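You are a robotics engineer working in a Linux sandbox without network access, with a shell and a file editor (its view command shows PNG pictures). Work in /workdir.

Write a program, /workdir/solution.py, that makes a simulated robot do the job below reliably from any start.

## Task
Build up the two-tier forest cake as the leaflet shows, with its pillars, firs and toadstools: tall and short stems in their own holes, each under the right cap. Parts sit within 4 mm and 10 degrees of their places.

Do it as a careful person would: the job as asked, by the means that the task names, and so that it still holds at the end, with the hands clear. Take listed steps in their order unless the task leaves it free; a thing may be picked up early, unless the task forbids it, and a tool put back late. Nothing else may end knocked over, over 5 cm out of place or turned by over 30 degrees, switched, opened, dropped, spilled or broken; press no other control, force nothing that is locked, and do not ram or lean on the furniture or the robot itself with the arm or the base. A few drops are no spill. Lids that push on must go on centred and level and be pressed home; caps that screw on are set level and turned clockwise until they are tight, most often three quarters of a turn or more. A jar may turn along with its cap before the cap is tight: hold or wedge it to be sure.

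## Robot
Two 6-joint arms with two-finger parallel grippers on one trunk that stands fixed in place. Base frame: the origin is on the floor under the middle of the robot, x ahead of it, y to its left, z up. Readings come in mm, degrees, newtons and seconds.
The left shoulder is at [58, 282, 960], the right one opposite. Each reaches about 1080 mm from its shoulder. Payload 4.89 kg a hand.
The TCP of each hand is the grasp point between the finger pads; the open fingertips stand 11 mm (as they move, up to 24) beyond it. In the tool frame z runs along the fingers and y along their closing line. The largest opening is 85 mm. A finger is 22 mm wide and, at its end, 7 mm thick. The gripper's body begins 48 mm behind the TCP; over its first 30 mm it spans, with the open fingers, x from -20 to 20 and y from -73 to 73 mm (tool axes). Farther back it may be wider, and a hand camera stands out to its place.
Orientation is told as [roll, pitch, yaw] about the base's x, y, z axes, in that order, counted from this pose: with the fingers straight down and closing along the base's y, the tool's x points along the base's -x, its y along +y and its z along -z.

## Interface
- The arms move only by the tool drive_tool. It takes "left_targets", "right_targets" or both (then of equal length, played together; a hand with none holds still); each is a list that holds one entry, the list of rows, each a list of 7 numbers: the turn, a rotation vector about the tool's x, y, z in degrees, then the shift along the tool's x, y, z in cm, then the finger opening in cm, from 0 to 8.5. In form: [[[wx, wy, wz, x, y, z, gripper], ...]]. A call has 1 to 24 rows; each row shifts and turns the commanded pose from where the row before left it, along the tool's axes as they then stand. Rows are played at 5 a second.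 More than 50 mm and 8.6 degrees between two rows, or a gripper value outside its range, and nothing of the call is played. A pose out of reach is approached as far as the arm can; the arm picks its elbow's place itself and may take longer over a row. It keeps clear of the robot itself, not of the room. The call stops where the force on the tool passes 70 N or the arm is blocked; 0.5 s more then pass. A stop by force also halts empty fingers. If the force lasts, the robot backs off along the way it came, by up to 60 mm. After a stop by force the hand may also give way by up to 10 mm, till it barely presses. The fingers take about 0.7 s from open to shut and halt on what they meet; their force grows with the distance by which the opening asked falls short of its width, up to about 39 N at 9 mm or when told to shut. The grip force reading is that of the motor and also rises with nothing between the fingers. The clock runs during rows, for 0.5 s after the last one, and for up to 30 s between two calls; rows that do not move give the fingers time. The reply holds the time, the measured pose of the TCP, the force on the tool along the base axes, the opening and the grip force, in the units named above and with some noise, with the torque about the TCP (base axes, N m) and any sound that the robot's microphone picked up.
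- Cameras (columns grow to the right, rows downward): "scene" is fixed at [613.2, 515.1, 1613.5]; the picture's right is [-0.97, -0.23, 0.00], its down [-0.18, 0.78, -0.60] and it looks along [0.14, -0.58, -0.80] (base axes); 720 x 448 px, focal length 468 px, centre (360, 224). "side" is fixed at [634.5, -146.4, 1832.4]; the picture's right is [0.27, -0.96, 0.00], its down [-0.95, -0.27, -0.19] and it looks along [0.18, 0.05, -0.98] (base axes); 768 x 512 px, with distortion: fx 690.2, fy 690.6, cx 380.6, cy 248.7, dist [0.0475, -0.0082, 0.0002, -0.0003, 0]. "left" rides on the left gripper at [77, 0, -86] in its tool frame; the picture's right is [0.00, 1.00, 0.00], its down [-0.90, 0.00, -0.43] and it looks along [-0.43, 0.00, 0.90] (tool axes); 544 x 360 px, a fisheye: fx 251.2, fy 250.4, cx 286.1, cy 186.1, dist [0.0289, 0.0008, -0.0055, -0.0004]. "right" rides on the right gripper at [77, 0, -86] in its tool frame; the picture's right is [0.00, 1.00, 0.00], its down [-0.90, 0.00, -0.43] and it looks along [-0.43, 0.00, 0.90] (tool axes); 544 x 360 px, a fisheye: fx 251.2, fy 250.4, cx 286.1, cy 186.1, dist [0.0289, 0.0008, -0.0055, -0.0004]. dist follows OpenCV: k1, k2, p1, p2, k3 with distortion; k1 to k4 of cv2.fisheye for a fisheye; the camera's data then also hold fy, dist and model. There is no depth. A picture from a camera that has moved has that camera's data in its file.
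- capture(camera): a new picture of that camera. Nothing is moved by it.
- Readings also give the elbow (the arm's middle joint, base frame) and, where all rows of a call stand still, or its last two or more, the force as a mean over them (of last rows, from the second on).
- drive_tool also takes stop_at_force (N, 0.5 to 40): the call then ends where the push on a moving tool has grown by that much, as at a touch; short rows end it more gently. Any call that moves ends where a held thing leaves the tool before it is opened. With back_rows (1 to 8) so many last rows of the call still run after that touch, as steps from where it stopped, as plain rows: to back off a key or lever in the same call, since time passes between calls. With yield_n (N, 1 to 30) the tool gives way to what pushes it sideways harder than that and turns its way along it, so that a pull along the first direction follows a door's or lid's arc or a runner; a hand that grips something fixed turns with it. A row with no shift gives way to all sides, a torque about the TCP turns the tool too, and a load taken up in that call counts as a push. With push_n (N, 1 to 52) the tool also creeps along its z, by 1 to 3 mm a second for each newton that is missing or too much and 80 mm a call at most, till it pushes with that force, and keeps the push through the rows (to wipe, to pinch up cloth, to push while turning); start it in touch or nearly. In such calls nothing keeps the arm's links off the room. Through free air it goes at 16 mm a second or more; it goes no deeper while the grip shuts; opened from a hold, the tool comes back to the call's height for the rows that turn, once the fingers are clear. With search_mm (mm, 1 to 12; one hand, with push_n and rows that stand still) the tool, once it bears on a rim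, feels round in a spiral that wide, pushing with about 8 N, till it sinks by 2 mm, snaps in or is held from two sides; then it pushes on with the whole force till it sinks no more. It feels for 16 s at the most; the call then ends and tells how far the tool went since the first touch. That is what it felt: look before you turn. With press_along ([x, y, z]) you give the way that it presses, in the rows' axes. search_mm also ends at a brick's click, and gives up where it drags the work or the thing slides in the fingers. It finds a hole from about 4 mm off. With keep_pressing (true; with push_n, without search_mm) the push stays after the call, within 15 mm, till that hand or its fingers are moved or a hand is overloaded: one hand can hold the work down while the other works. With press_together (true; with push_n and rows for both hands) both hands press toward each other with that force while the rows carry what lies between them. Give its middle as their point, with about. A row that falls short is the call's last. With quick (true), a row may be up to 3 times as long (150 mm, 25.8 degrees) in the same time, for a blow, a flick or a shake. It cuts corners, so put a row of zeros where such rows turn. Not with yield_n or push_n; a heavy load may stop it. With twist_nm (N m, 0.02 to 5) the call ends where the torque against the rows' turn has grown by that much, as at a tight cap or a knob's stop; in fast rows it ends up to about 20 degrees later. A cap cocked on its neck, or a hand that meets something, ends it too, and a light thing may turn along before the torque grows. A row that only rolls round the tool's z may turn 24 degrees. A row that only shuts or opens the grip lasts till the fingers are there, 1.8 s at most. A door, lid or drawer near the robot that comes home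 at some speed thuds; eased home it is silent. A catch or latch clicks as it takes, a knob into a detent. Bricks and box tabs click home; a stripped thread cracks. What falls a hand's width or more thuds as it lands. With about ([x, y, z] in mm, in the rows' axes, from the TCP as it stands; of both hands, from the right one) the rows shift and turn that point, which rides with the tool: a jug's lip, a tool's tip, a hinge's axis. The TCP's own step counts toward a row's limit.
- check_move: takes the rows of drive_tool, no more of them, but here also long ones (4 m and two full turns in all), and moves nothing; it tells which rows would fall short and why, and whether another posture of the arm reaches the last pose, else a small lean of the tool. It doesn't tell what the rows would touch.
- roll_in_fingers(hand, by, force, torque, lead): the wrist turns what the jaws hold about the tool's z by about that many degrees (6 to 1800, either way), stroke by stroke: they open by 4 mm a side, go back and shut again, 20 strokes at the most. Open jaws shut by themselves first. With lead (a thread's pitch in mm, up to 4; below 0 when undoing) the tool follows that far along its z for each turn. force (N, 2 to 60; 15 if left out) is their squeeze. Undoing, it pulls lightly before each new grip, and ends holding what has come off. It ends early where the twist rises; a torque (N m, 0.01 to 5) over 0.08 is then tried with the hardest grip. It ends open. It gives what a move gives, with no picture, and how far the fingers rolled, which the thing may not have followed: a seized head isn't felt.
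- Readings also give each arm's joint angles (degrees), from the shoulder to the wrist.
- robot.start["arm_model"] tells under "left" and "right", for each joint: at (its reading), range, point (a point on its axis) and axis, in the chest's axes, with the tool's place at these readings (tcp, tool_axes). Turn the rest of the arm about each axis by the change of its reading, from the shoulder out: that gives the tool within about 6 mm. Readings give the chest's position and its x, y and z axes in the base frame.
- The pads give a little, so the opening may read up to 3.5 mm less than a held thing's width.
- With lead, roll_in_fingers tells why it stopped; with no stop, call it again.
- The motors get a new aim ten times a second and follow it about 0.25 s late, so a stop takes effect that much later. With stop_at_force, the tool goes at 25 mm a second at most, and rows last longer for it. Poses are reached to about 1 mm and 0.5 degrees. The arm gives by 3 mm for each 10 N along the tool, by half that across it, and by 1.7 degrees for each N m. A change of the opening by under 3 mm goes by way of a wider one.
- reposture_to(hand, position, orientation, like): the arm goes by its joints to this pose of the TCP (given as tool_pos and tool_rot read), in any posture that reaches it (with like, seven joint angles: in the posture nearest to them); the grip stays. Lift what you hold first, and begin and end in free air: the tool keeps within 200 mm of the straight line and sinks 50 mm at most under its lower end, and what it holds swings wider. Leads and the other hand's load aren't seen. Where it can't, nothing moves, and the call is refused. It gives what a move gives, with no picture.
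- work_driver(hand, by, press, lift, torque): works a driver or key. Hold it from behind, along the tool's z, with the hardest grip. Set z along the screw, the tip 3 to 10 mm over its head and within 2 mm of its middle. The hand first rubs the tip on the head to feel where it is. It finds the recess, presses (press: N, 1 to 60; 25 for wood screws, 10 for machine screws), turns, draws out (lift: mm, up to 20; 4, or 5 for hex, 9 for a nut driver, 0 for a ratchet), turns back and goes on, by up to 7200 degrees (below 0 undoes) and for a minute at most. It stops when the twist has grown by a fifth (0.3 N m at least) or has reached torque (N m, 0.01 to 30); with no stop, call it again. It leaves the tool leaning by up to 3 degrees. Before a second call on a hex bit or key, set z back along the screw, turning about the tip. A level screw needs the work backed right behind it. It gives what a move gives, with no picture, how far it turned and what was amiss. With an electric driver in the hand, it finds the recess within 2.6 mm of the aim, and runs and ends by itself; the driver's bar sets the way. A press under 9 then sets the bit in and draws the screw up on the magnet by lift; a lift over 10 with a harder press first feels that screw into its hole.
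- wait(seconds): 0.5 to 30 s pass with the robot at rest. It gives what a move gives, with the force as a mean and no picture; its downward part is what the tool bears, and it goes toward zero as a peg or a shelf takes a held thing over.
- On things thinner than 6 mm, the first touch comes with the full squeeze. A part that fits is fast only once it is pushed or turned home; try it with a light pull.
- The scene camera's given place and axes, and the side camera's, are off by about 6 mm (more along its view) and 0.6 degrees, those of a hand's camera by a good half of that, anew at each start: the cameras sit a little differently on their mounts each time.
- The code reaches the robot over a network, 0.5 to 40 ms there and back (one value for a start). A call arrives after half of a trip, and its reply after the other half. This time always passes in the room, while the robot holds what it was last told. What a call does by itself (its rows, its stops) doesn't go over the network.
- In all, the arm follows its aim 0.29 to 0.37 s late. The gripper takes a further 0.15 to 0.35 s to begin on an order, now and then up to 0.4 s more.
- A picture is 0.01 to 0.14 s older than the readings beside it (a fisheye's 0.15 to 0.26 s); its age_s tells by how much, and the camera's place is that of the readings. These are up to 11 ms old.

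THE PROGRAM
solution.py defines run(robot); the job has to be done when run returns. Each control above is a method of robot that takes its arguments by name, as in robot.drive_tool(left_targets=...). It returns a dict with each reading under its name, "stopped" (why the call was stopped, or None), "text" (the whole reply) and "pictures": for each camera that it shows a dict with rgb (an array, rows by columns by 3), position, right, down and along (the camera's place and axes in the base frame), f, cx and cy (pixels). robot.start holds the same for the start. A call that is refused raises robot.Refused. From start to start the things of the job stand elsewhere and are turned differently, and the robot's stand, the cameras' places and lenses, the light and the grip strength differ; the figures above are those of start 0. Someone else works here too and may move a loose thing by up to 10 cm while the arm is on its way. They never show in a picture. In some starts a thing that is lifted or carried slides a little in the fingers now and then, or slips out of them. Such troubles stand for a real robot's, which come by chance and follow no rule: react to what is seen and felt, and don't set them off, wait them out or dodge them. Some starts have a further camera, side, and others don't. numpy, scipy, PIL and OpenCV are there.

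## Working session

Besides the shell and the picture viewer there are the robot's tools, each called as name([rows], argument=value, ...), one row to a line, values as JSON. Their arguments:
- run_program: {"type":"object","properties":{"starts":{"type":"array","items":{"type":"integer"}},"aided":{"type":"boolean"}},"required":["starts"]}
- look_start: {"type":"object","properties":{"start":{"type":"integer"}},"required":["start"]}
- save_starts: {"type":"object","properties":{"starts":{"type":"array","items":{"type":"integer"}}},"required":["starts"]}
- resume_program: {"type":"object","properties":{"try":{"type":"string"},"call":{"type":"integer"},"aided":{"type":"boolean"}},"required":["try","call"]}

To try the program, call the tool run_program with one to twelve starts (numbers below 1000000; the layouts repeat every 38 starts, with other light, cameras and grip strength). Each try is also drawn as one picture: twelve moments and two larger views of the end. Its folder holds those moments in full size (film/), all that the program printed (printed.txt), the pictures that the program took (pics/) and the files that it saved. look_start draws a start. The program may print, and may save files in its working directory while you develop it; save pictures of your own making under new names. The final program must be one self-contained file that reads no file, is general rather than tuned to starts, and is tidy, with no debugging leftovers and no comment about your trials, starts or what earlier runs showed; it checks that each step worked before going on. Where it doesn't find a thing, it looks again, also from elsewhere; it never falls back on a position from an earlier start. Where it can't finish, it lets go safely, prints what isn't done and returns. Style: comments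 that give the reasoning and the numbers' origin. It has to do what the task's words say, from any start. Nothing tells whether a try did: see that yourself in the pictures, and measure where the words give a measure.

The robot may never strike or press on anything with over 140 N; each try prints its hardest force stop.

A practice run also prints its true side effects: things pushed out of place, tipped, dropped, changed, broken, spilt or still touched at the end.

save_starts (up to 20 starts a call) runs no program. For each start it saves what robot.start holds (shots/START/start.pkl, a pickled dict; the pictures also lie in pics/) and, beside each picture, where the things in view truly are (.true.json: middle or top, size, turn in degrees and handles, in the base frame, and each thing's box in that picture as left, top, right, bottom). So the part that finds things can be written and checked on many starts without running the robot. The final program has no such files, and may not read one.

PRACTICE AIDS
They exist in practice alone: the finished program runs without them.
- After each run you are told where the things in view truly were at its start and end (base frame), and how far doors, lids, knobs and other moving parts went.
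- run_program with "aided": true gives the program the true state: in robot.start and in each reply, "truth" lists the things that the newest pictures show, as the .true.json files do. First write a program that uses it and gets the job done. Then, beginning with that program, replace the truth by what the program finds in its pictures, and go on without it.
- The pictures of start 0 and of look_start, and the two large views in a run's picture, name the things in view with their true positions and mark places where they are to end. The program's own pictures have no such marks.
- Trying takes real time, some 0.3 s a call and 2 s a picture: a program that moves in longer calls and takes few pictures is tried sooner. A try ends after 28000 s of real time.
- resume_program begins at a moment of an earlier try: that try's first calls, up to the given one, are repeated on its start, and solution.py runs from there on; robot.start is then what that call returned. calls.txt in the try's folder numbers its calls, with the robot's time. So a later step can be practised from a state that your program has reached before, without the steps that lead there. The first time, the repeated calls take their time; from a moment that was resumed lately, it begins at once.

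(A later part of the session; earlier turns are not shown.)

run_program(starts=[162,200,217], aided=true)

```text
start 162: the program ran to its end; ended at 153 s after 94 calls; force stops 0; side effects: fc cap is still touched; picture: runs/021_start162/film.png
truly, at the start (base frame, mm): forest cake middle [813.0, 15.0, 780.0], turned -90.0 degrees; cake pillar middle [898.0, 380.0, 801.0], turned -90.0 degrees; cake pillar middle [898.0, 330.0, 801.0], turned -90.0 degrees; cake pillar middle [898.0, 280.0, 801.0], turned -90.0 degrees; cake pillar middle [898.0, 230.0, 801.0], turned -90.0 degrees; small cake tier middle [974.0, -254.0, 791.0], turned 76.0 degrees; tall toadstool stem middle [798.0, 330.0, 788.0], turned -90.0 degrees; red toadstool cap middle [839.0, -261.0, 758.0], turned -90.0 degrees; short toadstool stem middle [695.0, 377.0, 747.0], turned 105.0 degrees; yellow toadstool cap middle [771.0, -326.0, 759.0], turned -90.0 degrees; short toadstool stem middle [729.0, 190.0, 761.0], turned -94.0 degrees; brown toadstool cap middle [839.0, -389.0, 758.0], turned -90.0 degrees; tall toadstool stem middle [798.0, 230.0, 788.0], turned -90.0 degrees; yellow toadstool cap middle [665.0, -272.0, 751.0], turned -68.0 degrees; short toadstool stem middle [693.0, 280.0, 747.0], turned -94.0 degrees; brown toadstool cap middle [746.0, -270.0, 758.0], turned 48.0 degrees
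truly, at the end (base frame, mm): forest cake middle [813.0, 15.0, 780.0], turned -90.0 degrees; cake pillar middle [898.0, 380.0, 801.0], turned -90.0 degrees; cake pillar middle [898.0, 330.0, 801.0], turned -90.0 degrees; cake pillar middle [898.0, 280.0, 801.0], turned -90.0 degrees; cake pillar middle [898.0, 230.0, 801.0], turned -90.0 degrees; small cake tier middle [974.0, -254.0, 791.0], turned 76.0 degrees; tall toadstool stem middle [798.0, 330.0, 788.0], turned -90.0 degrees; red toadstool cap middle [622.0, -11.0, 1002.0], turned -2.0 degrees; short toadstool stem middle [695.0, 377.0, 747.0], turned 105.0 degrees; yellow toadstool cap middle [771.0, -326.0, 759.0], turned -90.0 degrees; short toadstool stem middle [729.0, 190.0, 761.0], turned -94.0 degrees; brown toadstool cap middle [839.0, -389.0, 758.0], turned -90.0 degrees; tall toadstool stem middle [798.0, 230.0, 788.0], turned -90.0 degrees; yellow toadstool cap middle [665.0, -272.0, 751.0], turned -68.0 degrees; short toadstool stem middle [693.0, 280.0, 747.0], turned -94.0 degrees; brown toadstool cap middle [746.0, -270.0, 758.0], turned 48.0 degrees

start 200: the program ran to its end; ended at 159 s after 96 calls; force stops 0; side effects: fc cap is still touched; picture: runs/021_start200/film.png
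truly, at the start (base frame, mm): forest cake middle [813.0, 15.0, 780.0], turned -90.0 degrees; cake pillar middle [898.0, 380.0, 801.0], turned -90.0 degrees; cake pillar middle [898.0, 330.0, 801.0], turned -90.0 degrees; cake pillar middle [898.0, 280.0, 801.0], turned -90.0 degrees; cake pillar middle [898.0, 230.0, 801.0], turned -90.0 degrees; small cake tier middle [974.0, -254.0, 791.0], turned 76.0 degrees; tall toadstool stem middle [798.0, 330.0, 788.0], turned -90.0 degrees; red toadstool cap middle [839.0, -261.0, 758.0], turned -90.0 degrees; short toadstool stem middle [695.0, 377.0, 747.0], turned 105.0 degrees; yellow toadstool cap middle [771.0, -326.0, 759.0], turned -90.0 degrees; short toadstool stem middle [729.0, 190.0, 761.0], turned -94.0 degrees; brown toadstool cap middle [839.0, -389.0, 758.0], turned -90.0 degrees; tall toadstool stem middle [798.0, 230.0, 788.0], turned -90.0 degrees; yellow toadstool cap middle [665.0, -272.0, 751.0], turned -68.0 degrees; short toadstool stem middle [693.0, 280.0, 747.0], turned -94.0 degrees; brown toadstool cap middle [746.0, -270.0, 758.0], turned 48.0 degrees
truly, at the end (base frame, mm): forest cake middle [813.0, 15.0, 780.0], turned -90.0 degrees; cake pillar middle [898.0, 380.0, 801.0], turned -90.0 degrees; cake pillar middle [898.0, 330.0, 801.0], turned -90.0 degrees; cake pillar middle [898.0, 280.0, 801.0], turned -90.0 degrees; cake pillar middle [898.0, 230.0, 801.0], turned -90.0 degrees; small cake tier middle [974.0, -254.0, 791.0], turned 76.0 degrees; tall toadstool stem middle [798.0, 330.0, 788.0], turned -90.0 degrees; red toadstool cap middle [622.0, -9.0, 1002.0], turned -1.0 degrees; short toadstool stem middle [695.0, 377.0, 747.0], turned 105.0 degrees; yellow toadstool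 cap middle [771.0, -326.0, 759.0], turned -90.0 degrees; short toadstool stem middle [729.0, 190.0, 761.0], turned -94.0 degrees; brown toadstool cap middle [839.0, -389.0, 758.0], turned -90.0 degrees; tall toadstool stem middle [798.0, 230.0, 788.0], turned -90.0 degrees; yellow toadstool cap middle [665.0, -272.0, 751.0], turned -68.0 degrees; short toadstool stem middle [693.0, 280.0, 747.0], turned -94.0 degrees; brown toadstool cap middle [746.0, -270.0, 758.0], turned 48.0 degrees

start 217: the program ran to its end; ended at 156 s after 95 calls; force stops 0; side effects: fc cap is still touched; picture: runs/021_start217/film.png
truly, at the start (base frame, mm): forest cake middle [854.0, -38.0, 780.0], turned -92.0 degrees; cake pillar middle [844.0, 309.0, 801.0], turned -101.0 degrees; cake pillar middle [835.0, 259.0, 801.0], turned -101.0 degrees; cake pillar middle [826.0, 210.0, 801.0], turned -101.0 degrees; cake pillar middle [816.0, 161.0, 801.0], turned -101.0 degrees; small cake tier middle [930.0, -294.0, 791.0], turned -70.0 degrees; tall toadstool stem middle [737.0, 278.0, 788.0], turned -101.0 degrees; red toadstool cap middle [737.0, -295.0, 758.0], turned -74.0 degrees; short toadstool stem middle [739.0, 422.0, 761.0], turned 39.0 degrees; yellow toadstool cap middle [688.0, -375.0, 759.0], turned -74.0 degrees; short toadstool stem middle [669.0, 189.0, 777.0], turned -101.0 degrees; brown toadstool cap middle [771.0, -418.0, 758.0], turned -74.0 degrees; tall toadstool stem middle [718.0, 180.0, 788.0], turned -101.0 degrees; yellow toadstool cap middle [706.0, -437.0, 759.0], turned -74.0 degrees; short toadstool stem middle [678.0, 238.0, 777.0], turned -101.0 degrees; brown toadstool cap middle [671.0, -314.0, 758.0], turned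 -74.0 degrees
truly, at the end (base frame, mm): forest cake middle [854.0, -38.0, 780.0], turned -92.0 degrees; cake pillar middle [844.0, 309.0, 801.0], turned -101.0 degrees; cake pillar middle [835.0, 259.0, 801.0], turned -101.0 degrees; cake pillar middle [826.0, 210.0, 801.0], turned -101.0 degrees; cake pillar middle [816.0, 161.0, 801.0], turned -101.0 degrees; small cake tier middle [930.0, -294.0, 791.0], turned -70.0 degrees; tall toadstool stem middle [737.0, 278.0, 788.0], turned -101.0 degrees; red toadstool cap middle [662.0, -9.0, 1000.0], turned -1.0 degrees; short toadstool stem middle [739.0, 422.0, 761.0], turned 39.0 degrees; yellow toadstool cap middle [688.0, -375.0, 759.0], turned -74.0 degrees; short toadstool stem middle [669.0, 189.0, 777.0], turned -101.0 degrees; brown toadstool cap middle [771.0, -418.0, 758.0], turned -74.0 degrees; tall toadstool stem middle [718.0, 180.0, 788.0], turned -101.0 degrees; yellow toadstool cap middle [706.0, -437.0, 759.0], turned -74.0 degrees; short toadstool stem middle [678.0, 238.0, 777.0], turned -101.0 degrees; brown toadstool cap middle [671.0, -314.0, 758.0], turned -74.0 degrees
```

```bash
cd /workdir && cat src/p7_job.py
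```

```text
# ---------------------------------------------------------------------------------------------
# Looking over the table
# ---------------------------------------------------------------------------------------------
# Where the survey looks on each side of the cake: ahead and aside of its middle, and from which
# azimuth and elevation.  Every spot of the table is then seen from at least three directions.
SURVEY = ((-130, 230, 180, 65), (60, 230, 60, 70), (-130, 400, 135, 60), (60, 400, 90, 60), (-30, 300, -100, 55))


class Surveyor(Rig):
    """Keeps the bench up to date with what the hand cameras show."""

    def spot(self, ahead, aside, z):
        return np.array([[self.bench.cake[0] + ahead, self.bench.cake[1] + aside, z]])

    def look_at(self, points, azimuth, elevation, distance=260.0):
        """A picture of a place: from an empty hand, and from the one on that side of the cake, if it can."""
        side = 1 if points[0, 1] + 100 * heading(azimuth)[1] > self.bench.cake[1] else -1
        arms = sorted(self.arms, key=lambda arm: (bool(arm.held), arm.sign != side))
        return self.observe(arms, points, looking_from(azimuth, elevation), distance)

    def overview(self):
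        """Finds the cake in a picture from each hand; if need be, the hands move on outward."""
        for ahead, aside in ((700.0, 190.0), (620.0, 420.0), (780.0, 300.0)):
            views = []
            for arm in self.arms:
                self.travel(arm, np.array([ahead, arm.sign * aside - 90.0, 1060.0]), tool_axes(0, 0, 0))
                views.append(self.shoot(arm))
                views[-1].retint(table_tint(views[-1]))
            middle = find_cake(views)
            if middle is not None:
                return middle
        raise Trouble("the cake is nowhere in sight")

    def survey(self):
        """Finds the cake, calibrates the hand cameras on its holes, and finds the trays and the parts."""
        bench = self.bench
        bench.cake = np.append(self.overview(), 0.0)
        close, wide = [], []
        for arm in self.arms:
            for azimuth, elevation in ((180, 89), (180, 50), (90, 50), (20, 62)):
                cost = looking_from(arm.sign * azimuth, elevation)
                close.append((arm, self.observe([arm], self.spot(0, 0, CAKE_TOP + 1), cost, 215.0)))
            for ahead, aside, azimuth, elevation in SURVEY:
                cost = looking_from(arm.sign * azimuth, elevation)
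                wide.append((arm, self.observe([arm], self.spot(ahead, arm.sign * aside, TABLE + 30), cost, 260.0)))
        pose, score = match_holes([view for _, view in close[:2] + close[4:6]], CAKE_HOLES, bench.cake, 16, np.arange(0.0, 360, 2))
        if score < 0.35:
            raise Trouble("the cake's holes are not where its board is")
        bench.cake, misfit = calibrate(pose, close)
        if misfit > 0.8:
            raise Trouble("the pictures of the cake's holes do not agree")
        for arm in self.arms:
            own = [view for owner, view in close + wide if owner is arm]
            arm.tint = board_tint(own, bench)
            for view in own:
                view.remount(arm.mount)
                view.retint(arm.tint)
        views = [view for _, view in close + wide]
        self.take_stock(views)
        bench.table = find_table(views, bench)

    def take_stock(self, views, around=None):
        """Brings the bench up to date with pictures: what is no longer there is struck off, and what is
        missing is looked for round a point, or else round its tray and then all over the table."""
        bench = self.bench
        self.locate_cake(views)
        for kind in TRAYS:
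            tray = bench.trays.get(kind)
            if tray:
                tray = fit(tray, facing(views, tray.middle, 6), bench, leeway(2, 0, 0, 1))
            if not tray or tray.sight > 1.5:
                tray = tray if tray and tray.score > 0.3 else find_tray(kind, views, bench)
                bench.trays.update({kind: tray} if tray else {})
        for seat in SEATS[::-1]:    # what bears another part is in its place as long as that is
            if seat in bench.built and not any(seat in above.bases for above in bench.built):
                self.review(bench.built[seat], views)
        for part in list(bench.loose):
            self.review(part, views)
        if around is not None:
            find_parts(STOCK, views, bench, around, (200, 200))
        else:
            for kind, kinds, half in (("rack", RACK_KINDS, (220, 220)), ("slate", SLATE_KINDS, (360, 220))):
                if kind in bench.trays:
                    find_parts(kinds, views, bench, bench.trays[kind].pose, half)
            find_parts(STOCK, views, bench, bench.cake, (280, 520))
        bench.surveyed = sum(bench.missing().values()) <= sum(bool(arm.held) for arm in self.arms)

    def review(self, part, views):
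        """Fits a part anew if the views show enough of its place, and strikes it off if it is not there."""
        views = [view for view in facing(views, part.middle, 6) if norm(view.eye - part.middle) < 340]
        if Match(part, views, self.bench, [part]).sight > 1.2:
            self.bench.remove(part)
            found = confirm(part, views, self.bench, known=True)
            if found:
                self.bench.add(found)
            else:
                self.bench.last_seen = part.middle

    def locate_cake(self, views):
        """Follows the cake, which slides easily, by its open holes.  Returns how many were seen."""
        bench = self.bench
        pose, count = relocate(bench.cake, bench.open_holes(), views, bench)
        bench.move_cake(pose)
        return count

    def check_cake(self):
        """Looks whether the cake is still where it was; seen from above, its outline then scores 0.4 or more."""
        bench, view = self.bench, self.look_at(self.spot(0, 0, CAKE_TOP), 180, 70)
        cake = fit(Part("cake", [*bench.cake[:2], TABLE]), [view], bench, leeway(1.0, 0.3, 0.1))
        if cake.score < 0.35 or norm(cake.foot[:2] - bench.cake[:2]) > 4:
            self.regain_cake(110.0)

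    def regain_cake(self, search):
        """Finds the cake after a shift of up to search mm, by its open holes and the bores of its pillars."""
        bench = self.bench
        bench.surveyed = False
        views = [self.look_at(self.spot(0, 0, CAKE_TOP), azimuth, 75, 260.0) for azimuth in (100, 180, 260)]
        holes = bench.open_holes() + [(seat.foot + OUTLINE["pillar"][-1, 0] * UP, SMALL_HOLE) for seat in PILLARS if seat in bench.built]
        pose, score = match_holes(views, holes, bench.cake, search, bench.cake[2] + np.arange(-40.0, 40.1, 0.5))
        if score < 0.3:
            raise Trouble("the cake's holes are not found again")
        bench.move_cake(pose)
        self.take_stock(views, bench.cake)

    def search(self):
        """Looks for missing parts: round the place where one was last seen, then all over the table,
        and each time from other directions."""
        self.bench.surveyed = False
        for shift in (0, 60, 200):
            if self.bench.last_seen is not None:
                place = np.append(self.bench.last_seen[:2], self.bench.floor(self.bench.last_seen[None])[0] + 15)
                self.take_stock([self.look_at(place[None], shift + azimuth, 60, 230.0) for azimuth in (60, 180, 300)], place)
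            if self.bench.missing():
                self.take_stock([self.look_at(self.spot(ahead, side * aside, TABLE + 30), side * (azimuth + shift), elevation)
                                 for side in (1, -1) for ahead, aside, azimuth, elevation in SURVEY + ((100, 90, 40, 70), (-150, 90, 160, 55))])
            if not self.bench.missing():
                return
        raise Stuck("cannot find " + ", ".join(self.bench.missing()))

    def inspect(self):
        """Looks at the cake from all round; a part that does not sit right counts as loose again."""
        views = [self.look_at(self.spot(*(50 * heading(azimuth))[:2], CAKE_TOP + 10), azimuth, 40, 215.0) for azimuth in (70, 150, 210, 290)]
        self.take_stock(views, self.bench.cake)

    def places_of_rest(self, part):
        """Poses in which a part can be left for a while: in holes of the rack that are seen to be open
        and of its size, and on bare table beside the trays."""
        bench, kind, places = self.bench, part.kind, []
        others = np.vstack([other.rings().reshape(-1, 3) for other in bench.parts([part])])
        for tray in bench.trays.values():
            try:
                view = self.look_at(tray.middle[None], 180, 80)
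            except Trouble:     # the other tray may do
                continue
            if tray.kind == "rack" and kind in RACK_KINDS:
                seen = sight_holes(view, tray.pose, [(mouth, hole_radius(kind)) for mouth in RACK_MOUTHS], 4.0)[1]
                places += [Part(kind, mouth - rack_depth(kind) * UP) for mouth in seen]
            beside = [(x, y, TABLE) * np.append(np.add(tray.half, 55), 1) for x in (-1, 0, 1) for y in (-1, 0, 1) if x or y]
            for spot in on_table(tray.pose, beside):
                if kind in RACK_KINDS:
                    poses = [lying(kind, spot, way, bench) for way in heading(np.arange(0.0, 360, 90))]
                else:
                    poses = [Part(kind, spot)]
                for pose in poses:
                    under = (pose.rings()[:, :, None] + 12 * heading(np.arange(0, 360, 90))).reshape(-1, 3) * [1, 1, 0] + TABLE * UP
                    if (np.all(bench.floor(under) == TABLE) and bench.within_table(under, 25.0)
                            and cKDTree(others[:, :2]).query(under[:, :2])[0].min() > 15
                            and np.percentile(colour_map([view], "cream", under), 5) > 0.15):
                        places.append(pose)
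        return places


# ---------------------------------------------------------------------------------------------
# Handling one part
# ---------------------------------------------------------------------------------------------
TOUCH = 4.0         # N; well over the force readings' noise, and too little to shift the cake
PUSH = 9.0          # N, to get a part past the chamfer of its hole
HOVER = 14.0        # a part waits so far over its hole while it is measured; it may have slid a little
STANDOFF = 70.0     # from so far a hand comes to take a part from the other, and so far it backs off
# A peg's tip is 2.6 mm thinner than its hole on each side.  A miss is mostly across the closing line.
OFFSETS_TO_TRY = ((0, 0), (2.5, 0), (-2.5, 0), (0, 2.2), (0, -2.2), (4.5, 0), (-4.5, 0), (2.5, 2.5), (-2.5, -2.5), (2.5, -2.5), (-2.5, 2.5))


class Handler(Surveyor):
    """Takes parts and puts them down."""

    def recheck(self, part, views):
        """Fits a loose part anew; unless it stands, also end for end, as its two ends look much alike."""
        guesses = [part]
        if part.upturned:
            guesses.append(sitting(part.kind, part.middle, self.bench))
        elif part.lean > 45 and part.kind in RACK_KINDS:
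            guesses.append(lying(part.kind, part.middle, unit(-part.axis * [1, 1, 0]), self.bench))
        self.bench.remove(part)
        self.bench.last_seen = part.middle
        found = list(filter(None, (confirm(guess, views, self.bench, known=True) for guess in guesses)))
        part = max(found, key=lambda part: part.score) if found else None
        if not part or Match(part, views[-1:], self.bench).score < 0.15:
            raise Trouble(f"a {guesses[0].kind} is no longer where it was")
        self.bench.add(part)
        return part

    def grasp(self, part, plan):
        """Shuts the fingers on a part where it is.  The last look comes just before they go down."""
        bench, arm, grip = self.bench, plan.arm, plan.grip
        p, R = poses_for(grip.held, as_gripped(part, grip), np.array(plan.azimuth))
        later = unit(p + R @ CAMERA + 60 * UP - part.middle)

        def cost(outward):
            """The part's flank, from a direction well apart from that of the last look."""
            return abs(angle_between(outward, later) - 55) + 40 * dot(outward, part.axis) ** 2 + 30 * np.maximum(0.6 - outward[:, 2], 0)

        views = [self.observe([arm, self.other(arm)], part.at(np.array([0.6, 0.8, 1.0]) * part.length), cost, 180.0, [part])]
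        arm.set_grip(grip.opening)
        relief = bench.relief()
        self.travel(arm, p + UP * relief.lift(*arm.cloud(p, R)), R, relief, descend=False)
        views.append(self.shoot(arm))
        seen = self.recheck(part, views)
        part, relief = as_gripped(seen, grip), bench.relief([] if grip.skew else [seen])

        # The azimuth that keeps the hand turned as it is, or one close by.
        offsets = np.arange(-15.0, 16.0, 5.0)
        costs, p, R = rate_poses(arm, grip, part, bearing(np.array(across(part.axis)) @ R[:, 1]) + offsets, bench, relief, 3.0)
        k = np.argmin(costs + abs(offsets) / 10)
        p, R = p[k], R[k]
        if np.isinf(costs[k]) or angle_between(R[:, 2], arm.R[:, 2]) > 25:
            raise Trouble(f"the {part.kind} lies otherwise than it seemed, and needs another grip")
        bench.remove(seen)
        above = np.append(p[:2], arm.p[2])
        arm.settle(above, R, 0.8, 2)
        if arm.move(p, R, stop_at_force=TOUCH) and arm.p[2] > p[2] + 2.5:
            arm.move(above, R)
            raise Trouble(f"the fingers met something on their way to the {part.kind}")
        arm.settle(p, R)
        arm.set_grip(0.0)
        width = arm.opening
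        if not grip.width - 4.5 < width < 2 * part.outline[:, 1].clip(0, grip.width / 2 + 3).max() + 2:
            arm.set_grip(max(grip.opening, width + PLAY))
            arm.move(above, R)
            raise Trouble(f"the fingers shut to {width:.1f} mm on a {part.kind}")
        arm.origin, arm.taken = part, (arm.p, arm.R)
        arm.hold(part)
        # The pads centre the part, and line a long one up between them.
        held, height = arm.held, (grip.held.at(grip.height) - arm.held.foot) @ arm.held.axis
        axis = held.axis if part.kind in CAPS else unit(held.axis * [1, 0, 1])
        arm.held = Part(part.kind, held.at(height) * [1, 0, 1] - height * axis, axis)

    def pick(self, part, plan):
        """Takes a part, and draws it out of any hole that it stands in."""
        arm = plan.arm
        self.grasp(part, plan)
        arm.move(arm.p + UP * (self.bench.floor(part.foot[None])[0] - part.foot[2] + 8).clip(8), step=10.0)
        self.check_hold(arm)

    def check_hold(self, arm):
        if arm.held and arm.opening < 4.0:
            kind, self.bench.last_seen, arm.held = arm.held.kind, arm.p, None
            raise Trouble(f"the {kind} has slipped out of the fingers")

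    def watch(self, arm, below, elevation, shun=None):
        """Pictures of a held part and of a point below it: from the other hand, which looks along the
        closing line, since the part slides across that, if it can get there; and from the holding hand."""
< truncated lines 263-354 >
...ips end on the surface and it drops the last of the way."""
        azimuths = np.arange(0.0, 360, 7.5)
        if isinstance(goal, Tier):
            R = poses_for(arm.held, goal, np.array(0.0))[1]
            azimuths = bearing(goal.spoke) - bearing(R @ arm.held.spoke) + np.arange(0.0, 360, 90)
        return rate_poses(arm, Grip(0.0, arm.held, arm.opening, arm.opening + PLAY), goal, azimuths, self.bench, relief, DROP + 2)

    def pose_over(self, arm, goal, relief):
        """The best of them, and of equals the nearest."""
        costs, p, R = self.poses_over(arm, goal, relief)
        if np.isinf(costs.min()):
            raise Trouble(f"there is no room for the hand at the {goal.kind}'s place")
        k = np.argmin(costs + 0.01 * abs(arm.joints(p, R)[0] - arm.joints(arm.p, arm.R)[0]).max(axis=1))
        return p[k], R[k]

    def hover(self, arm, goal, depth):
        """Brings the held part over its goal."""
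        relief = self.bench.relief()
        p, R = self.pose_over(arm, goal, relief)
        self.travel(arm, p + (depth + HOVER) * UP, R, relief)

    @staticmethod
    def aligned(arm, goal):
        """The tool pose nearest to the present one in which the held part is at its goal."""
        R = swing(arm.R @ arm.held.axis, goal.axis) @ arm.R
        if isinstance(goal, Tier):
            R = turn(UP * wrap(bearing(goal.spoke) - bearing(R @ arm.held.spoke), 90)) @ R
        return goal.foot - R @ arm.held.foot, R

    def lower(self, arm, goal, depth, offset):
        """Lowers the held part by touch, offset mm across and along the closing line.  Returns whether it
        has gone in; if not, it is lifted off the rim again."""
        def short_of():
            return (arm.load().foot - goal.foot)[2]

        p, R = self.aligned(arm, goal)
        closing = unit(R[:, 1] * [1, 1, 0])
        p = p + offset[0] * np.cross(closing, UP) + offset[1] * closing
        arm.settle(np.append(p[:2], arm.p[2]), R, 1.5, 1)
        arm.settle(p + (depth + 3) * UP, R, 0.35)
        # At each stop the hand gives way to where the chamfer guides the part, and goes on from there.
        for force in (TOUCH, PUSH, PUSH):
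            before = short_of()
            arm.move(arm.p - (before + 3.5) * UP, step=10.0, stop_at_force=force)
            if short_of() < 2.0 or (force == PUSH and short_of() > before - 1.0):
                break
        self.check_hold(arm)
        if short_of() < np.clip(depth - 4.0, 4.0, 15.0):      # past the chamfers
            return True
        arm.move(arm.p + (depth + 3 - short_of()) * UP, step=15.0)
        return False

    def put(self, arm, aim, depth):
        """Puts the held part depth mm into a hole, or onto a pin.  aim gives the goal, corrected by any
        pictures that it is handed.  After a miss it is measured from elsewhere, and more offsets are tried."""
        goal, shun, misses = aim(), None, 0
        elevation = 0 if goal.kind == "tier" else 15 if goal.kind in CAPS else 30       # low enough to see under it
        if isinstance(goal, Tier):
            self.gauge_pegs(arm)
        for _ in range(6):
            self.hover(arm, goal, depth)
            watch = functools.partial(self.watch, arm, goal.at(np.array([depth + 1.0])), elevation)
            views = watch(shun)
            self.gauge(arm, views, watch)
            goal = aim(views)
            if angle_between(arm.load().axis, goal.axis) > 7:   # it has swung: straighten it, and look again
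                continue
            if any(self.lower(arm, goal, depth, offset) for offset in OFFSETS_TO_TRY[:1 + 2 * misses]):
                self.let_go(arm, goal)
                return
            arm.move(arm.p + (HOVER - 3) * UP)
            shun, misses = unit(views[0].eye - goal.foot), misses + 1
        raise Trouble(f"the {goal.kind} does not go into its place")

    def release(self, arm):
        """Opens, and rises clear of the part."""
        part, arm.held = arm.load(), None
        self.bench.last_seen = part.middle
        arm.set_grip(arm.opening + PLAY - 1)
        tip = (arm.p + fingertip(arm.opening) * arm.R[:, 2])[2] - PAD_HALF * abs(arm.R[2, 0])
        arm.move(arm.p + UP * max(part.rings()[..., 2].max() + 12 - tip, 20.0), step=15.0)

    def let_go(self, arm, goal):
        """Releases a part, and looks at how it has been left."""
        self.release(arm)
        part = confirm(goal, [self.shoot(hand) for hand in self.arms], self.bench, known=True)
        if not part:
            raise Trouble(f"the {goal.kind} is not seen where it was put")
        self.bench.add(part)

    def set_down(self, arm, p, R):
        """Goes down to a tool pose, or a little beyond it, till the held part bears on something."""
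        self.travel(arm, p + HOVER * UP, R, descend=False)
        arm.move(p - 4 * UP, R, stop_at_force=TOUCH)
        self.check_hold(arm)

    def put_down(self, arm, place):
        """Leaves the held part at a place of rest; a hole is measured anew in the pictures."""
        depth = self.bench.floor(place.foot[None])[0] - place.foot[2]

        def aim(views=()):
            hole = ((place.foot[2] + depth) * UP, hole_radius(place.kind))
            return Part(place.kind, [*relocate(place.foot * [1, 1, 0], [hole], views, self.bench)[0][:2], place.foot[2]])

        if depth > 5:
            self.put(arm, aim, depth)
        else:
            self.set_down(arm, *self.pose_over(arm, place, self.bench.relief()))
            self.let_go(arm, place)

    def empty(self, arm):
        """Gets a part out of the fingers after a trouble.  It goes where the hand has most room, and
        rather stands than lies; if that fails too, it is lowered by touch where it came from."""
        try:
            arm.follow([], rest=2)      # time for fingers that have lost it to shut
            self.check_hold(arm)
            places, relief = [arm.origin] + self.places_of_rest(arm.held), self.bench.relief()
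            self.put_down(arm, min(places, key=lambda place: self.poses_over(arm, place, relief)[0].min() + place.lean / 5))
        except Trouble as trouble:
            print("Trouble:", trouble)
            if arm.held:
                self.set_down(arm, *arm.taken)
                self.release(arm)


# ---------------------------------------------------------------------------------------------
# The job
# ---------------------------------------------------------------------------------------------
AWKWARD = 30.0      # easy plans cost about 10; from this cost on, handling a part twice may be safer
DRAW = 40.0         # how far the cake may be drawn nearer; the task lets things end 50 mm from their place


class Builder(Handler):
    """Builds the kit up in the leaflet's order."""

    def __init__(self, robot):
        super().__init__(robot)
        self.drawn = False      # whether the cake has been drawn nearer
        self.dead_ends = 0      # how often no grip was found
        self.inspected = None   # how many parts were built in at the last inspection

    def goal(self, seat, views=()):
        """Where a seat's part has to go; pictures, if given, first correct what it goes into or onto."""
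        bench, bases = self.bench, seat.bases
        if views and not self.locate_cake(views) and not bases:
            if fit(Part("cake", [*bench.cake[:2], TABLE]), views, bench, leeway(0.5, 0.3, 0.1)).score < 0.1:
                raise Trouble("the cake is not seen in its place")
        for base in bases if views else []:
            bench.built[base] = fit(bench.built[base], views, bench, leeway(1.0, 0.3, 0.7))
            if bench.built[base].score < 0.12 and bench.built[base].sight > 0.5:
                self.bench.last_seen = bench.built.pop(base).middle
                raise Trouble(f"the {base.kind} is not seen in its place")
        tops = np.array([bench.built[base].at(bench.built[base].length) for base in bases])
        if seat is TIER:
            pose = fit_pose(bench.cake, np.array([[*base.mouth[:2], seat.mouth[2]] for base in PILLARS]), tops)[0]
            return Tier(on_table(pose, seat.foot), UP, heading(pose[2]))
        return Part(seat.kind, [*tops[0, :2], seat.foot[2]] if bases else on_table(bench.cake, seat.foot))

    def choose(self, seats):
        """The part for the first of some seats, and its plan.  Like parts are shared out among like
        seats at the least cost in all."""
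        alike = [seat for seat in seats if seat.kind == seats[0].kind]
        parts = [part for part in self.bench.loose if part.kind == seats[0].kind]
        plans = [plan_grips(self.arms, part, [self.goal(seat) for seat in alike], self.bench) for part in parts]
        order = min(itertools.permutations(range(len(parts)), len(alike)),
                    key=lambda order: sum(min(plans[n][k].cost, 500) * (1 + 0.01 * (k == 0)) for k, n in enumerate(order)))
        return parts[order[0]], plans[order[0]][0]

    def draw_nearer(self):
        """Draws the cake toward the robot by a pillar, along a way that is free."""
        bench, self.drawn = self.bench, True
        for way in heading(np.array([180.0, 160.0, 200.0, 140.0, 220.0])):
            middle = np.append(bench.cake[:2], 0) + DRAW * way
            rim = middle + (BOARD_RADIUS + 4) * heading(bearing(way) + np.arange(-90.0, 91, 3))
            if np.any(bench.floor(rim) > TABLE) or any(norm((part.rings() - middle)[..., :2]).min() < BOARD_RADIUS + 6 for part in bench.loose):
                continue
            # The farther a pillar stands from the line of the pull, the more the cake turns.
            for seat in sorted(PILLARS, key=lambda seat: norm(np.cross(way, (bench.built[seat].foot - middle) * [1, 1, 0]))):
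                pillar = bench.built[seat]
                plan = plan_grips(self.arms, pillar, [pillar], bench)[0]
                if plan.arm:
                    self.grasp(pillar, plan)
                    start = plan.arm.p
                    plan.arm.move(start + DRAW * way, step=4.0, stop_at_force=25.0)
                    bench.built[seat] = plan.arm.origin
                    bench.move_cake(bench.cake + (plan.arm.p - start) * [1, 1, 0])
                    self.release(plan.arm)
                    self.regain_cake(12.0)
                    return
        raise Stuck("a place on the cake is out of reach")

    def plan_detour(self, part, goal, direct):
        """The place of rest by way of which a part best gets to its goal, and the plan to take it there;
        or None and the direct plan.  Costs add up as squares: one awkward grip is worse than two fair ones.
        A skew grip leaves the part's pose in doubt, so it only serves to lay it down elsewhere."""
        bench, best, limit = self.bench, (None, direct), min(direct.cost - 2, 120.0)
        places = self.places_of_rest(part)
        for skew in (False, True):
            if skew:
                places = [place for place in places if place.lean > 45 and part.lean > 45 and limit > 2 * AWKWARD]
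            firsts = plan_grips(self.arms, part, places, bench, limit, skew)
            bench.remove(part)
            for place, first in sorted(zip(places, firsts), key=lambda pair: pair[1].cost):
                cost = first.cost + norm(place.foot - part.foot) / 100
                if cost < limit:
                    second = plan_grips(self.arms, place, [goal], bench, np.sqrt(limit ** 2 - cost ** 2))[0]
                    if second.arm:
                        best, limit = (place, first), np.hypot(cost, second.cost) - 1
            bench.add(part)
        return best

    def advance(self, seats):
        """Builds in the next part, or brings that a step nearer."""
        seat, goal = seats[0], self.goal(seats[0])
        part, plan = self.choose(seats)
        if seat in FIRS and not plan.arm and not self.drawn and not plan_grips(self.arms, goal, [goal], self.bench)[0].arm:
            self.draw_nearer()
            return
        place = None
        if part.upturned:
            plan = plan_grips(self.arms, part, [part], self.bench)[0]
        elif plan.cost > AWKWARD:
            place, plan = self.plan_detour(part, goal, plan)
        if not plan.arm:
            self.dead_ends += 1     # unless the part lies otherwise than it seemed: it is looked for anew
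            self.bench.remove(part)
            self.bench.last_seen = part.middle
            raise (Stuck if self.dead_ends > 2 else Trouble)("no grip has room for a " + seat.kind)
        plan.arm.setbacks[plan.grip.style] += 1     # unless all goes well
        self.pick(part, plan)
        arm = self.hand_over(plan.arm) if part.upturned else plan.arm
        if place:
            self.put_down(arm, place)
        else:
            self.bench.tried[seat] += 1
            self.put(arm, functools.partial(self.goal, seat), seat.depth)
        plan.arm.setbacks[plan.grip.style] = 0

    def recover(self):
        """Gets back to a known state: at the start, and after a trouble."""
        if any(arm.tint is None for arm in self.arms):
            self.survey()
        else:
            self.check_cake()
        for arm in self.arms:
            if arm.held:
                self.empty(arm)

    def build(self):
        """Works step by step.  The cake is inspected before the tier covers it, and at the end."""
        bench, troubled, troubles = self.bench, True, 0
        for _ in range(4 * len(SEATS)):
            try:
                if troubled:
                    self.recover()
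                troubled = False
                if bench.missing():
                    self.search()
                seats = next(filter(None, ([seat for seat in step if seat not in bench.built] for step in STEPS)), [])
                if seats in ([TIER], []) and self.inspected != len(bench.built):
                    self.inspect()
                    self.inspected = len(bench.built)
                elif seats:
                    self.inspected = None
                    self.advance(seats)
                else:
                    return
            except Trouble as trouble:
                print("Trouble:", trouble)
                troubled, troubles = True, troubles + 1
                if troubles == 15:
                    break
        raise Stuck("too many tries have come to nothing")

    def withdraw(self):
        """Lets go of anything that is still held, and takes the hands clear."""
        for arm in sorted(self.arms, key=lambda arm: not arm.held):
            try:
                if arm.held:
                    self.empty(arm)
                self.park(arm)
            except Trouble as trouble:
                print("Trouble:", trouble)


def run(robot):
    builder = Builder(robot)
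    try:
        builder.build()
    except Stuck as reason:
        print("Stopped:", reason)
    builder.withdraw()
    left = [seat.kind for seat in SEATS if seat not in builder.bench.built]
    print("Not built in: " + ", ".join(left) if left else "The cake is built.")
```

```bash
cd /workdir && for s in 162 200 217; do echo == $s; cut -c1-200 runs/021_start$s/printed.txt | tail -30; done
```

```text
== 162






























== 200






























== 217
```

```bash
cd /workdir && sed -n 255,360p src/p7_job.py; cat dev/rec.py
```

```text
    def check_hold(self, arm):
        if arm.held and arm.opening < 4.0:
            kind, self.bench.last_seen, arm.held = arm.held.kind, arm.p, None
            raise Trouble(f"the {kind} has slipped out of the fingers")

    def watch(self, arm, below, elevation, shun=None):
        """Pictures of a held part and of a point below it: from the other hand, which looks along the
        closing line, since the part slides across that, if it can get there; and from the holding hand."""
        def cost(outward):
            level = unit(outward * [1, 1, 0])
            aside = np.degrees(np.arccos(abs(level @ arm.R[:, 1]).clip(0, 1)))
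            repeat = 0 if shun is None else np.maximum(60 - angle_between(outward, shun), 0)
            return abs(90 - angle_between(outward, UP) - elevation) + 0.4 * abs(aside - 20) + repeat

        points = np.vstack([arm.load().at(np.array([-1.0, 4.0, 9.0])), below])
        try:
            views = [self.observe([self.other(arm)], points, cost, 175.0)]
        except Trouble:
            views = []
            self.park(self.other(arm))
        views.append(self.shoot(arm))
        self.check_hold(arm)
        return views

    def seat_in_fingers(self, arm, views):
        """The held part as the pictures show it, or None.  The fingers centre it along their closing line;
        across that it may have slid, and it may have swung about the line.  The less the pictures show of
        it, the better a changed pose has to fit; a cap's dome looks nearly the same at any swing."""
        x, y, z = arm.R.T
        expected, pivot = arm.load(), arm.p + (fingertip(arm.opening) - 7) * z
        firm = 3.0 if expected.kind in CAPS else 1.0
        spin = [2.0 * expected.axis] if isinstance(expected, Tier) else []
        ways = freedoms([2.5 * x, 2.5 * z, 0.3 * y], [5 * y / firm, np.cross(y, expected.axis), *spin])
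        best = (0.17, None)
        for angle, slide in itertools.product((0, -12, 12, -25, 25, -40, 40), (0, -6, 6, 13, -13)):
            swung = expected.moved(turn(angle * y), pivot - turn(angle * y) @ pivot - slide * expected.axis)
            part = fit(swung, views, self.bench, ways)
            change = 0.0015 * firm * angle_between(part.axis, expected.axis) + 0.004 * norm(part.middle - expected.middle)
            best = max(best, (part.score - change / max(part.sight, 0.3) ** 2, part), key=lambda pair: pair[0])
        return best[1]

    def gauge(self, arm, views, look_again=None):
        """Measures how the part sits in the fingers.  Their own edges can pass for the part's, so a marked
        change is believed only with a further picture from elsewhere."""
        part, expected = self.seat_in_fingers(arm, views), arm.load()
        if look_again and (not part or angle_between(part.axis, expected.axis) > 6 or norm((part.foot - expected.foot)[:2]) > 5):
            views += look_again(unit(views[0].eye - expected.foot))[:-1]
            part = self.seat_in_fingers(arm, views)
        if not part:
            raise Trouble(f"the {expected.kind} cannot be made out in the fingers")
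        arm.hold(part)
        for view in views:
            view.load = part

    def free_air(self, aside):
        """A place in front of the cake and above it, which both hands reach from any side."""
        return np.array([self.bench.cake[0] - 190, aside, 1000.0])

    def gauge_pegs(self, arm):
        """Shows the tier's underside to the other hand."""
        R = turn(UP * wrap(180 - bearing(-arm.R[:, 2]))) @ arm.R if arm.R[2, 2] > -0.99 else arm.R
        self.travel(arm, self.free_air(arm.sign * 40) - R @ arm.held.foot, R)
        views = self.watch(arm, np.zeros((0, 3)), -30)
        body = fit(arm.load(), views, self.bench, leeway(2, 3, 4))
        trials = [Tier(body.foot, body.axis, heading(angle)) for angle in np.arange(0.0, 90, 4)]
        arm.hold(max(trials, key=lambda tier: Match(tier, views[:1], self.bench).scatter(leeway(0.5, 0.5, 0.3, 2), 0.8)[1]))
        self.gauge(arm, views)

    def hand_over(self, giver):
        """Rights an upturned cap: the other hand takes it from the side of its dome, with its fingers
        crosswise to the giver's.  Returns that hand."""
        taker, kind = self.other(giver), giver.held.kind
        width = 2 * giver.held.outline[:, 1].max()
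        held, offered = Part(kind, fingertip(width) * UP, -UP), Part(kind, self.free_air(0.0), [0.0, -giver.sign, 0.0])
        (p, R), (meeting, axes) = poses_for(giver.held, offered, AZIMUTHS), poses_for(held, offered, AZIMUTHS + 90)
        k = np.argmax(np.minimum(giver.joints(p, R)[1], taker.joints(meeting, axes)[1]))
        self.travel(giver, p[k], R[k])
        taker.set_grip(width + PLAY)
        self.travel(taker, meeting[k] - STANDOFF * axes[k, :, 2], axes[k])
        self.gauge(giver, [self.shoot(taker), self.shoot(giver)])
        p, R = poses_for(held, giver.load(), AZIMUTHS[k] + 90)
        taker.settle(p - 30 * R[:, 2], R)
        if not taker.move(p, R, stop_at_force=TOUCH):
            taker.set_grip(0.0)
        done = abs(taker.opening - width) < 4.5
        if done:
            taker.hold(giver.load())
            taker.origin = sitting(kind, giver.origin.middle, self.bench)
            taker.taken = poses_for(taker.held, taker.origin, np.array(0.0))
        self.visitor = giver if done else taker
        self.visitor.held = None
        self.visitor.set_grip(width + PLAY)
        self.visitor.move(self.visitor.p - STANDOFF * self.visitor.R[:, 2])
        if not done:
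            raise Trouble(f"the other hand did not get hold of the {kind}")
        return taker

    def poses_over(self, arm, goal, relief):
        """The tool poses in which the held part is at its goal, with their costs.  If the part has slid
        up, the fingertips end on the surface and it drops the last of the way."""
        azimuths = np.arange(0.0, 360, 7.5)
        if isinstance(goal, Tier):
            R = poses_for(arm.held, goal, np.array(0.0))[1]
            azimuths = bearing(goal.spoke) - bearing(R @ arm.held.spoke) + np.arange(0.0, 360, 90)
        return rate_poses(arm, Grip(0.0, arm.held, arm.opening, arm.opening + PLAY), goal, azimuths, self.bench, relief, DROP + 2)


# ---- development only -------------------------------------------------------------------------
import pickle as _pickle, traceback as _tb, time as _time
np.set_printoptions(precision=1,suppress=True,linewidth=200)
class Recorder:
    def __init__(s,robot):
        s._r=robot;s.start=robot.start;s.Refused=robot.Refused;s.log=[];s.clock=0
        _pickle.dump(robot.start,open('start.pk','wb'))
    def __getattr__(s,name):
        f=getattr(s._r,name)
        def call(**kw):
            r=f(**kw)
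            q=dict(r);q['pictures']={c:{k:v for k,v in p.items() if k!='rgb'} for c,p in r.get('pictures',{}).items()}
            if name=='capture' and _B[0]: q['state']=_snap(_B[0])
            s.log.append((name,kw,q));s.clock=r.get('clock',s.clock)
            if r.get('stopped') and 'stop_at_force' not in kw or 'search_mm' in kw or 'sound' in r['text'].lower(): say('  !',[l[:110] for l in r['text'].split('\n') if not l.startswith(('left_','right_','chest','clock','truth','left joints','right joints'))][:3])
            return r
        return call
_R=[None];_B=[None]
def _pt(p): return p and (p.kind,p.foot,p.axis,getattr(p,'spoke',None),p.score)
def _snap(b):
    B=b.bench
    return dict(table=B.table,cake=B.cake,trays={k:t.pose for k,t in B.trays.items()},loose=[_pt(p) for p in B.loose],built={SEATS.index(s):_pt(p) for s,p in B.built.items()},
        tried=[SEATS.index(s) for s in B.tried.elements()],arms=[(a.mount,a.tint,_pt(a.held),a.grip) for a in b.arms])
def say(*a): print(f'[{len(_R[0].log):4d} {_R[0].clock:5.0f}]',*a)
def _wrap(cls,name,before=None,after=None):
    f=getattr(cls,name)
    def g(self,*a,**k):
        c=before(self,*a,**k) if before else None
        r=f(self,*a,**k)
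        if after: after(self,r,c,*a,**k)
        return r
    setattr(cls,name,g)
def _d(p): return f'{p.kind} {p.foot.round().astype(int)} lean {p.lean:.0f} sc {p.score:.2f}'
def _g(g): q=g.held.at(g.height);return f"tilt {np.degrees(np.arctan2(g.held.axis[0],-g.held.axis[2])):.0f}@{g.height:.0f} ({q[0]:.0f},{fingertip(g.width)-q[2]:.0f})"+(f" SKEW {g.skew} open {g.opening:.0f}" if g.skew else "")
_wrap(Builder,'take_stock',None,lambda s,r,c,*a,**k:say('stock cake',s.bench.cake,'built',len(s.bench.built),'loose',len(s.bench.loose),'missing',dict(s.bench.missing()),*[(p.kind,round(float(p.score),2)) for p in s.bench.parts() if 0<p.score<.3]))
_wrap(Builder,'survey',None,lambda s,r,c:say('table',s.bench.table.ravel()))
_wrap(Builder,'grasp',lambda s,p,pl:say('PICK',_d(p),pl.arm.side[0],_g(pl.grip),f'cost {pl.cost:.0f}'),lambda s,r,c,p,pl:say(f'  got d {pl.arm.origin.middle-p.middle} sc {pl.arm.origin.score:.2f} open {pl.arm.opening}'))
_wrap(Builder,'gauge',lambda s,arm,v,*a:arm.held,lambda s,r,c,arm,v,*a:say('  gauge'+' TWICE'*(len(v)>2)+f' d {arm.held.foot-c.foot} ang {angle_between(arm.held.axis,c.axis):.1f} sc {v[0].load.score:.2f} sight {v[0].load.sight:.1f} eye {(v[0].eye-v[0].load.foot).round().astype(int)}'))
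_wrap(Builder,'locate_cake',lambda s,v:s.bench.cake,lambda s,r,c,v:say(f'  cake d {s.bench.cake-c} holes {r}') if norm(s.bench.cake-c)>1.2 else None)
_wrap(Builder,'lower',None,lambda s,r,c,arm,goal,depth,o:say(f'  lower {"in" if r else "MISS"} {o} short {(arm.load().foot-goal.foot)[2]:.1f} off {(arm.load().foot-goal.foot)[:2]} force {arm.force}'))
_wrap(Builder,'let_go',None,lambda s,r,c,arm,goal:say('  left',*[(f'd {p.middle-goal.middle} lean {p.lean:.1f} sc {p.score:.2f}','LOOSE'*(p in s.bench.loose)) for p in s.bench.parts() if p.kind==goal.kind and norm(p.middle-goal.middle)<25][0]))
for _n in ('put_down','plan_detour','empty','draw_nearer','regain_cake','search','inspect'): _wrap(Builder,_n,lambda s,*a,_n=_n:say(_n.upper()))
_wrap(Builder,'__init__',None,lambda s,r,c,robot:_B.__setitem__(0,s))
_run=run
def run(robot):
    r=_R[0]=Recorder(robot)
    try: _run(r)
    except Exception: _tb.print_exc(file=__import__('sys').stdout)
    finally:
        _pickle.dump(r.log,open('log.pk','wb'));print('calls',len(r.log),'pics',sum(n=='capture' for n,_,_ in r.log),'cpu',round(_time.process_time()),'MB',__import__('resource').getrusage(0).ru_maxrss//1024);print('\n'*2500)
```

```bash
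cd /workdir && for s in 162 200 217; do echo == $s; grep -v '^$' runs/021_start$s/printed.txt | cut -c1-220 | tail -24; done
```

```text
== 162
[  64    97] stock cake [812.6  15.  269.9] built 0 loose 20 missing {}
[  64    97] table [ 597. -450.   inf   inf]
[  64    97] PICK red [ 838 -262  748] lean 0 sc 0.52 r tilt 0@8 (-4,7) cost 9
[  78   128]   got d [ 0.4 -0.4  0.4] sc 0.00 open 42.0
[  87   142]   gauge d [-2.3  0.3 -0.5] ang 0.7 sc 0.58 sight 1.7 eye [-79 171  -3]
[  91   147] meet None
[  92   149] width 41.9 [ 1.3 -0.2  0.3]
Traceback (most recent call last):
  File "solution.py", line 2188, in run
    try: _run(r)
         ~~~~^^^
  File "solution.py", line 2212, in _run
    goal=Part(kind,part.foot+(part.length+drop)*UP,-UP);b.set_down(arm,*b.pose_over(arm,goal,B.relief()));b.release(arm)
                                                                        ~~~~~~~~~~~^^^^^^^^^^^^^^^^^^^^^
  File "solution.py", line 1857, in pose_over
    raise Trouble(f"there is no room for the hand at the {goal.kind}'s place")
<run_path>.Trouble: there is no room for the hand at the red's place
calls 94 pics 24 cpu 19 MB 290
== 200
[  64   100] stock cake [812.4  14.5 269.8] built 0 loose 20 missing {}
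[  64   100] table [ 597. -450.   inf   inf]
[  64   100] PICK red [ 838 -262  748] lean 1 sc 0.51 r tilt 0@8 (-4,7) cost 9
[  79   133]   got d [-0.2 -1.   0.3] sc 0.00 open 41.8
[  88   147]   gauge d [-2.5  0.3 -0.4] ang 0.9 sc 0.61 sight 1.7 eye [-77 166  -5]
[  93   154] meet None
[  94   156] width 42.2 [ 0.7 -0.3  0. ]
Traceback (most recent call last):
  File "solution.py", line 2188, in run
    try: _run(r)
         ~~~~^^^
  File "solution.py", line 2212, in _run
    goal=Part(kind,part.foot+(part.length+drop)*UP,-UP);b.set_down(arm,*b.pose_over(arm,goal,B.relief()));b.release(arm)
                                                                        ~~~~~~~~~~~^^^^^^^^^^^^^^^^^^^^^
  File "solution.py", line 1857, in pose_over
    raise Trouble(f"there is no room for the hand at the {goal.kind}'s place")
<run_path>.Trouble: there is no room for the hand at the red's place
calls 96 pics 24 cpu 18 MB 290
== 217
[  64   100] stock cake [852.8 -37.7 268.4] built 0 loose 20 missing {}
[  64   100] table [ 597. -501.   inf   inf]
[  64   100] PICK red [ 736 -296  748] lean 1 sc 0.53 r tilt 0@8 (4,7) cost 9
[  78   130]   got d [-0.2 -0.4  0.1] sc 0.00 open 40.4
[  87   144]   gauge d [-2.3 -0.1  1.7] ang 0.4 sc 0.57 sight 1.6 eye [-25 166 -74]
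[  92   151] meet None
[  93   153] width 40.5 [ 2.7  1.5 -0.5]
Traceback (most recent call last):
  File "solution.py", line 2188, in run
    try: _run(r)
         ~~~~^^^
  File "solution.py", line 2212, in _run
    goal=Part(kind,part.foot+(part.length+drop)*UP,-UP);b.set_down(arm,*b.pose_over(arm,goal,B.relief()));b.release(arm)
                                                                        ~~~~~~~~~~~^^^^^^^^^^^^^^^^^^^^^
  File "solution.py", line 1857, in pose_over
    raise Trouble(f"there is no room for the hand at the {goal.kind}'s place")
<run_path>.Trouble: there is no room for the hand at the red's place
calls 95 pics 24 cpu 17 MB 283
```

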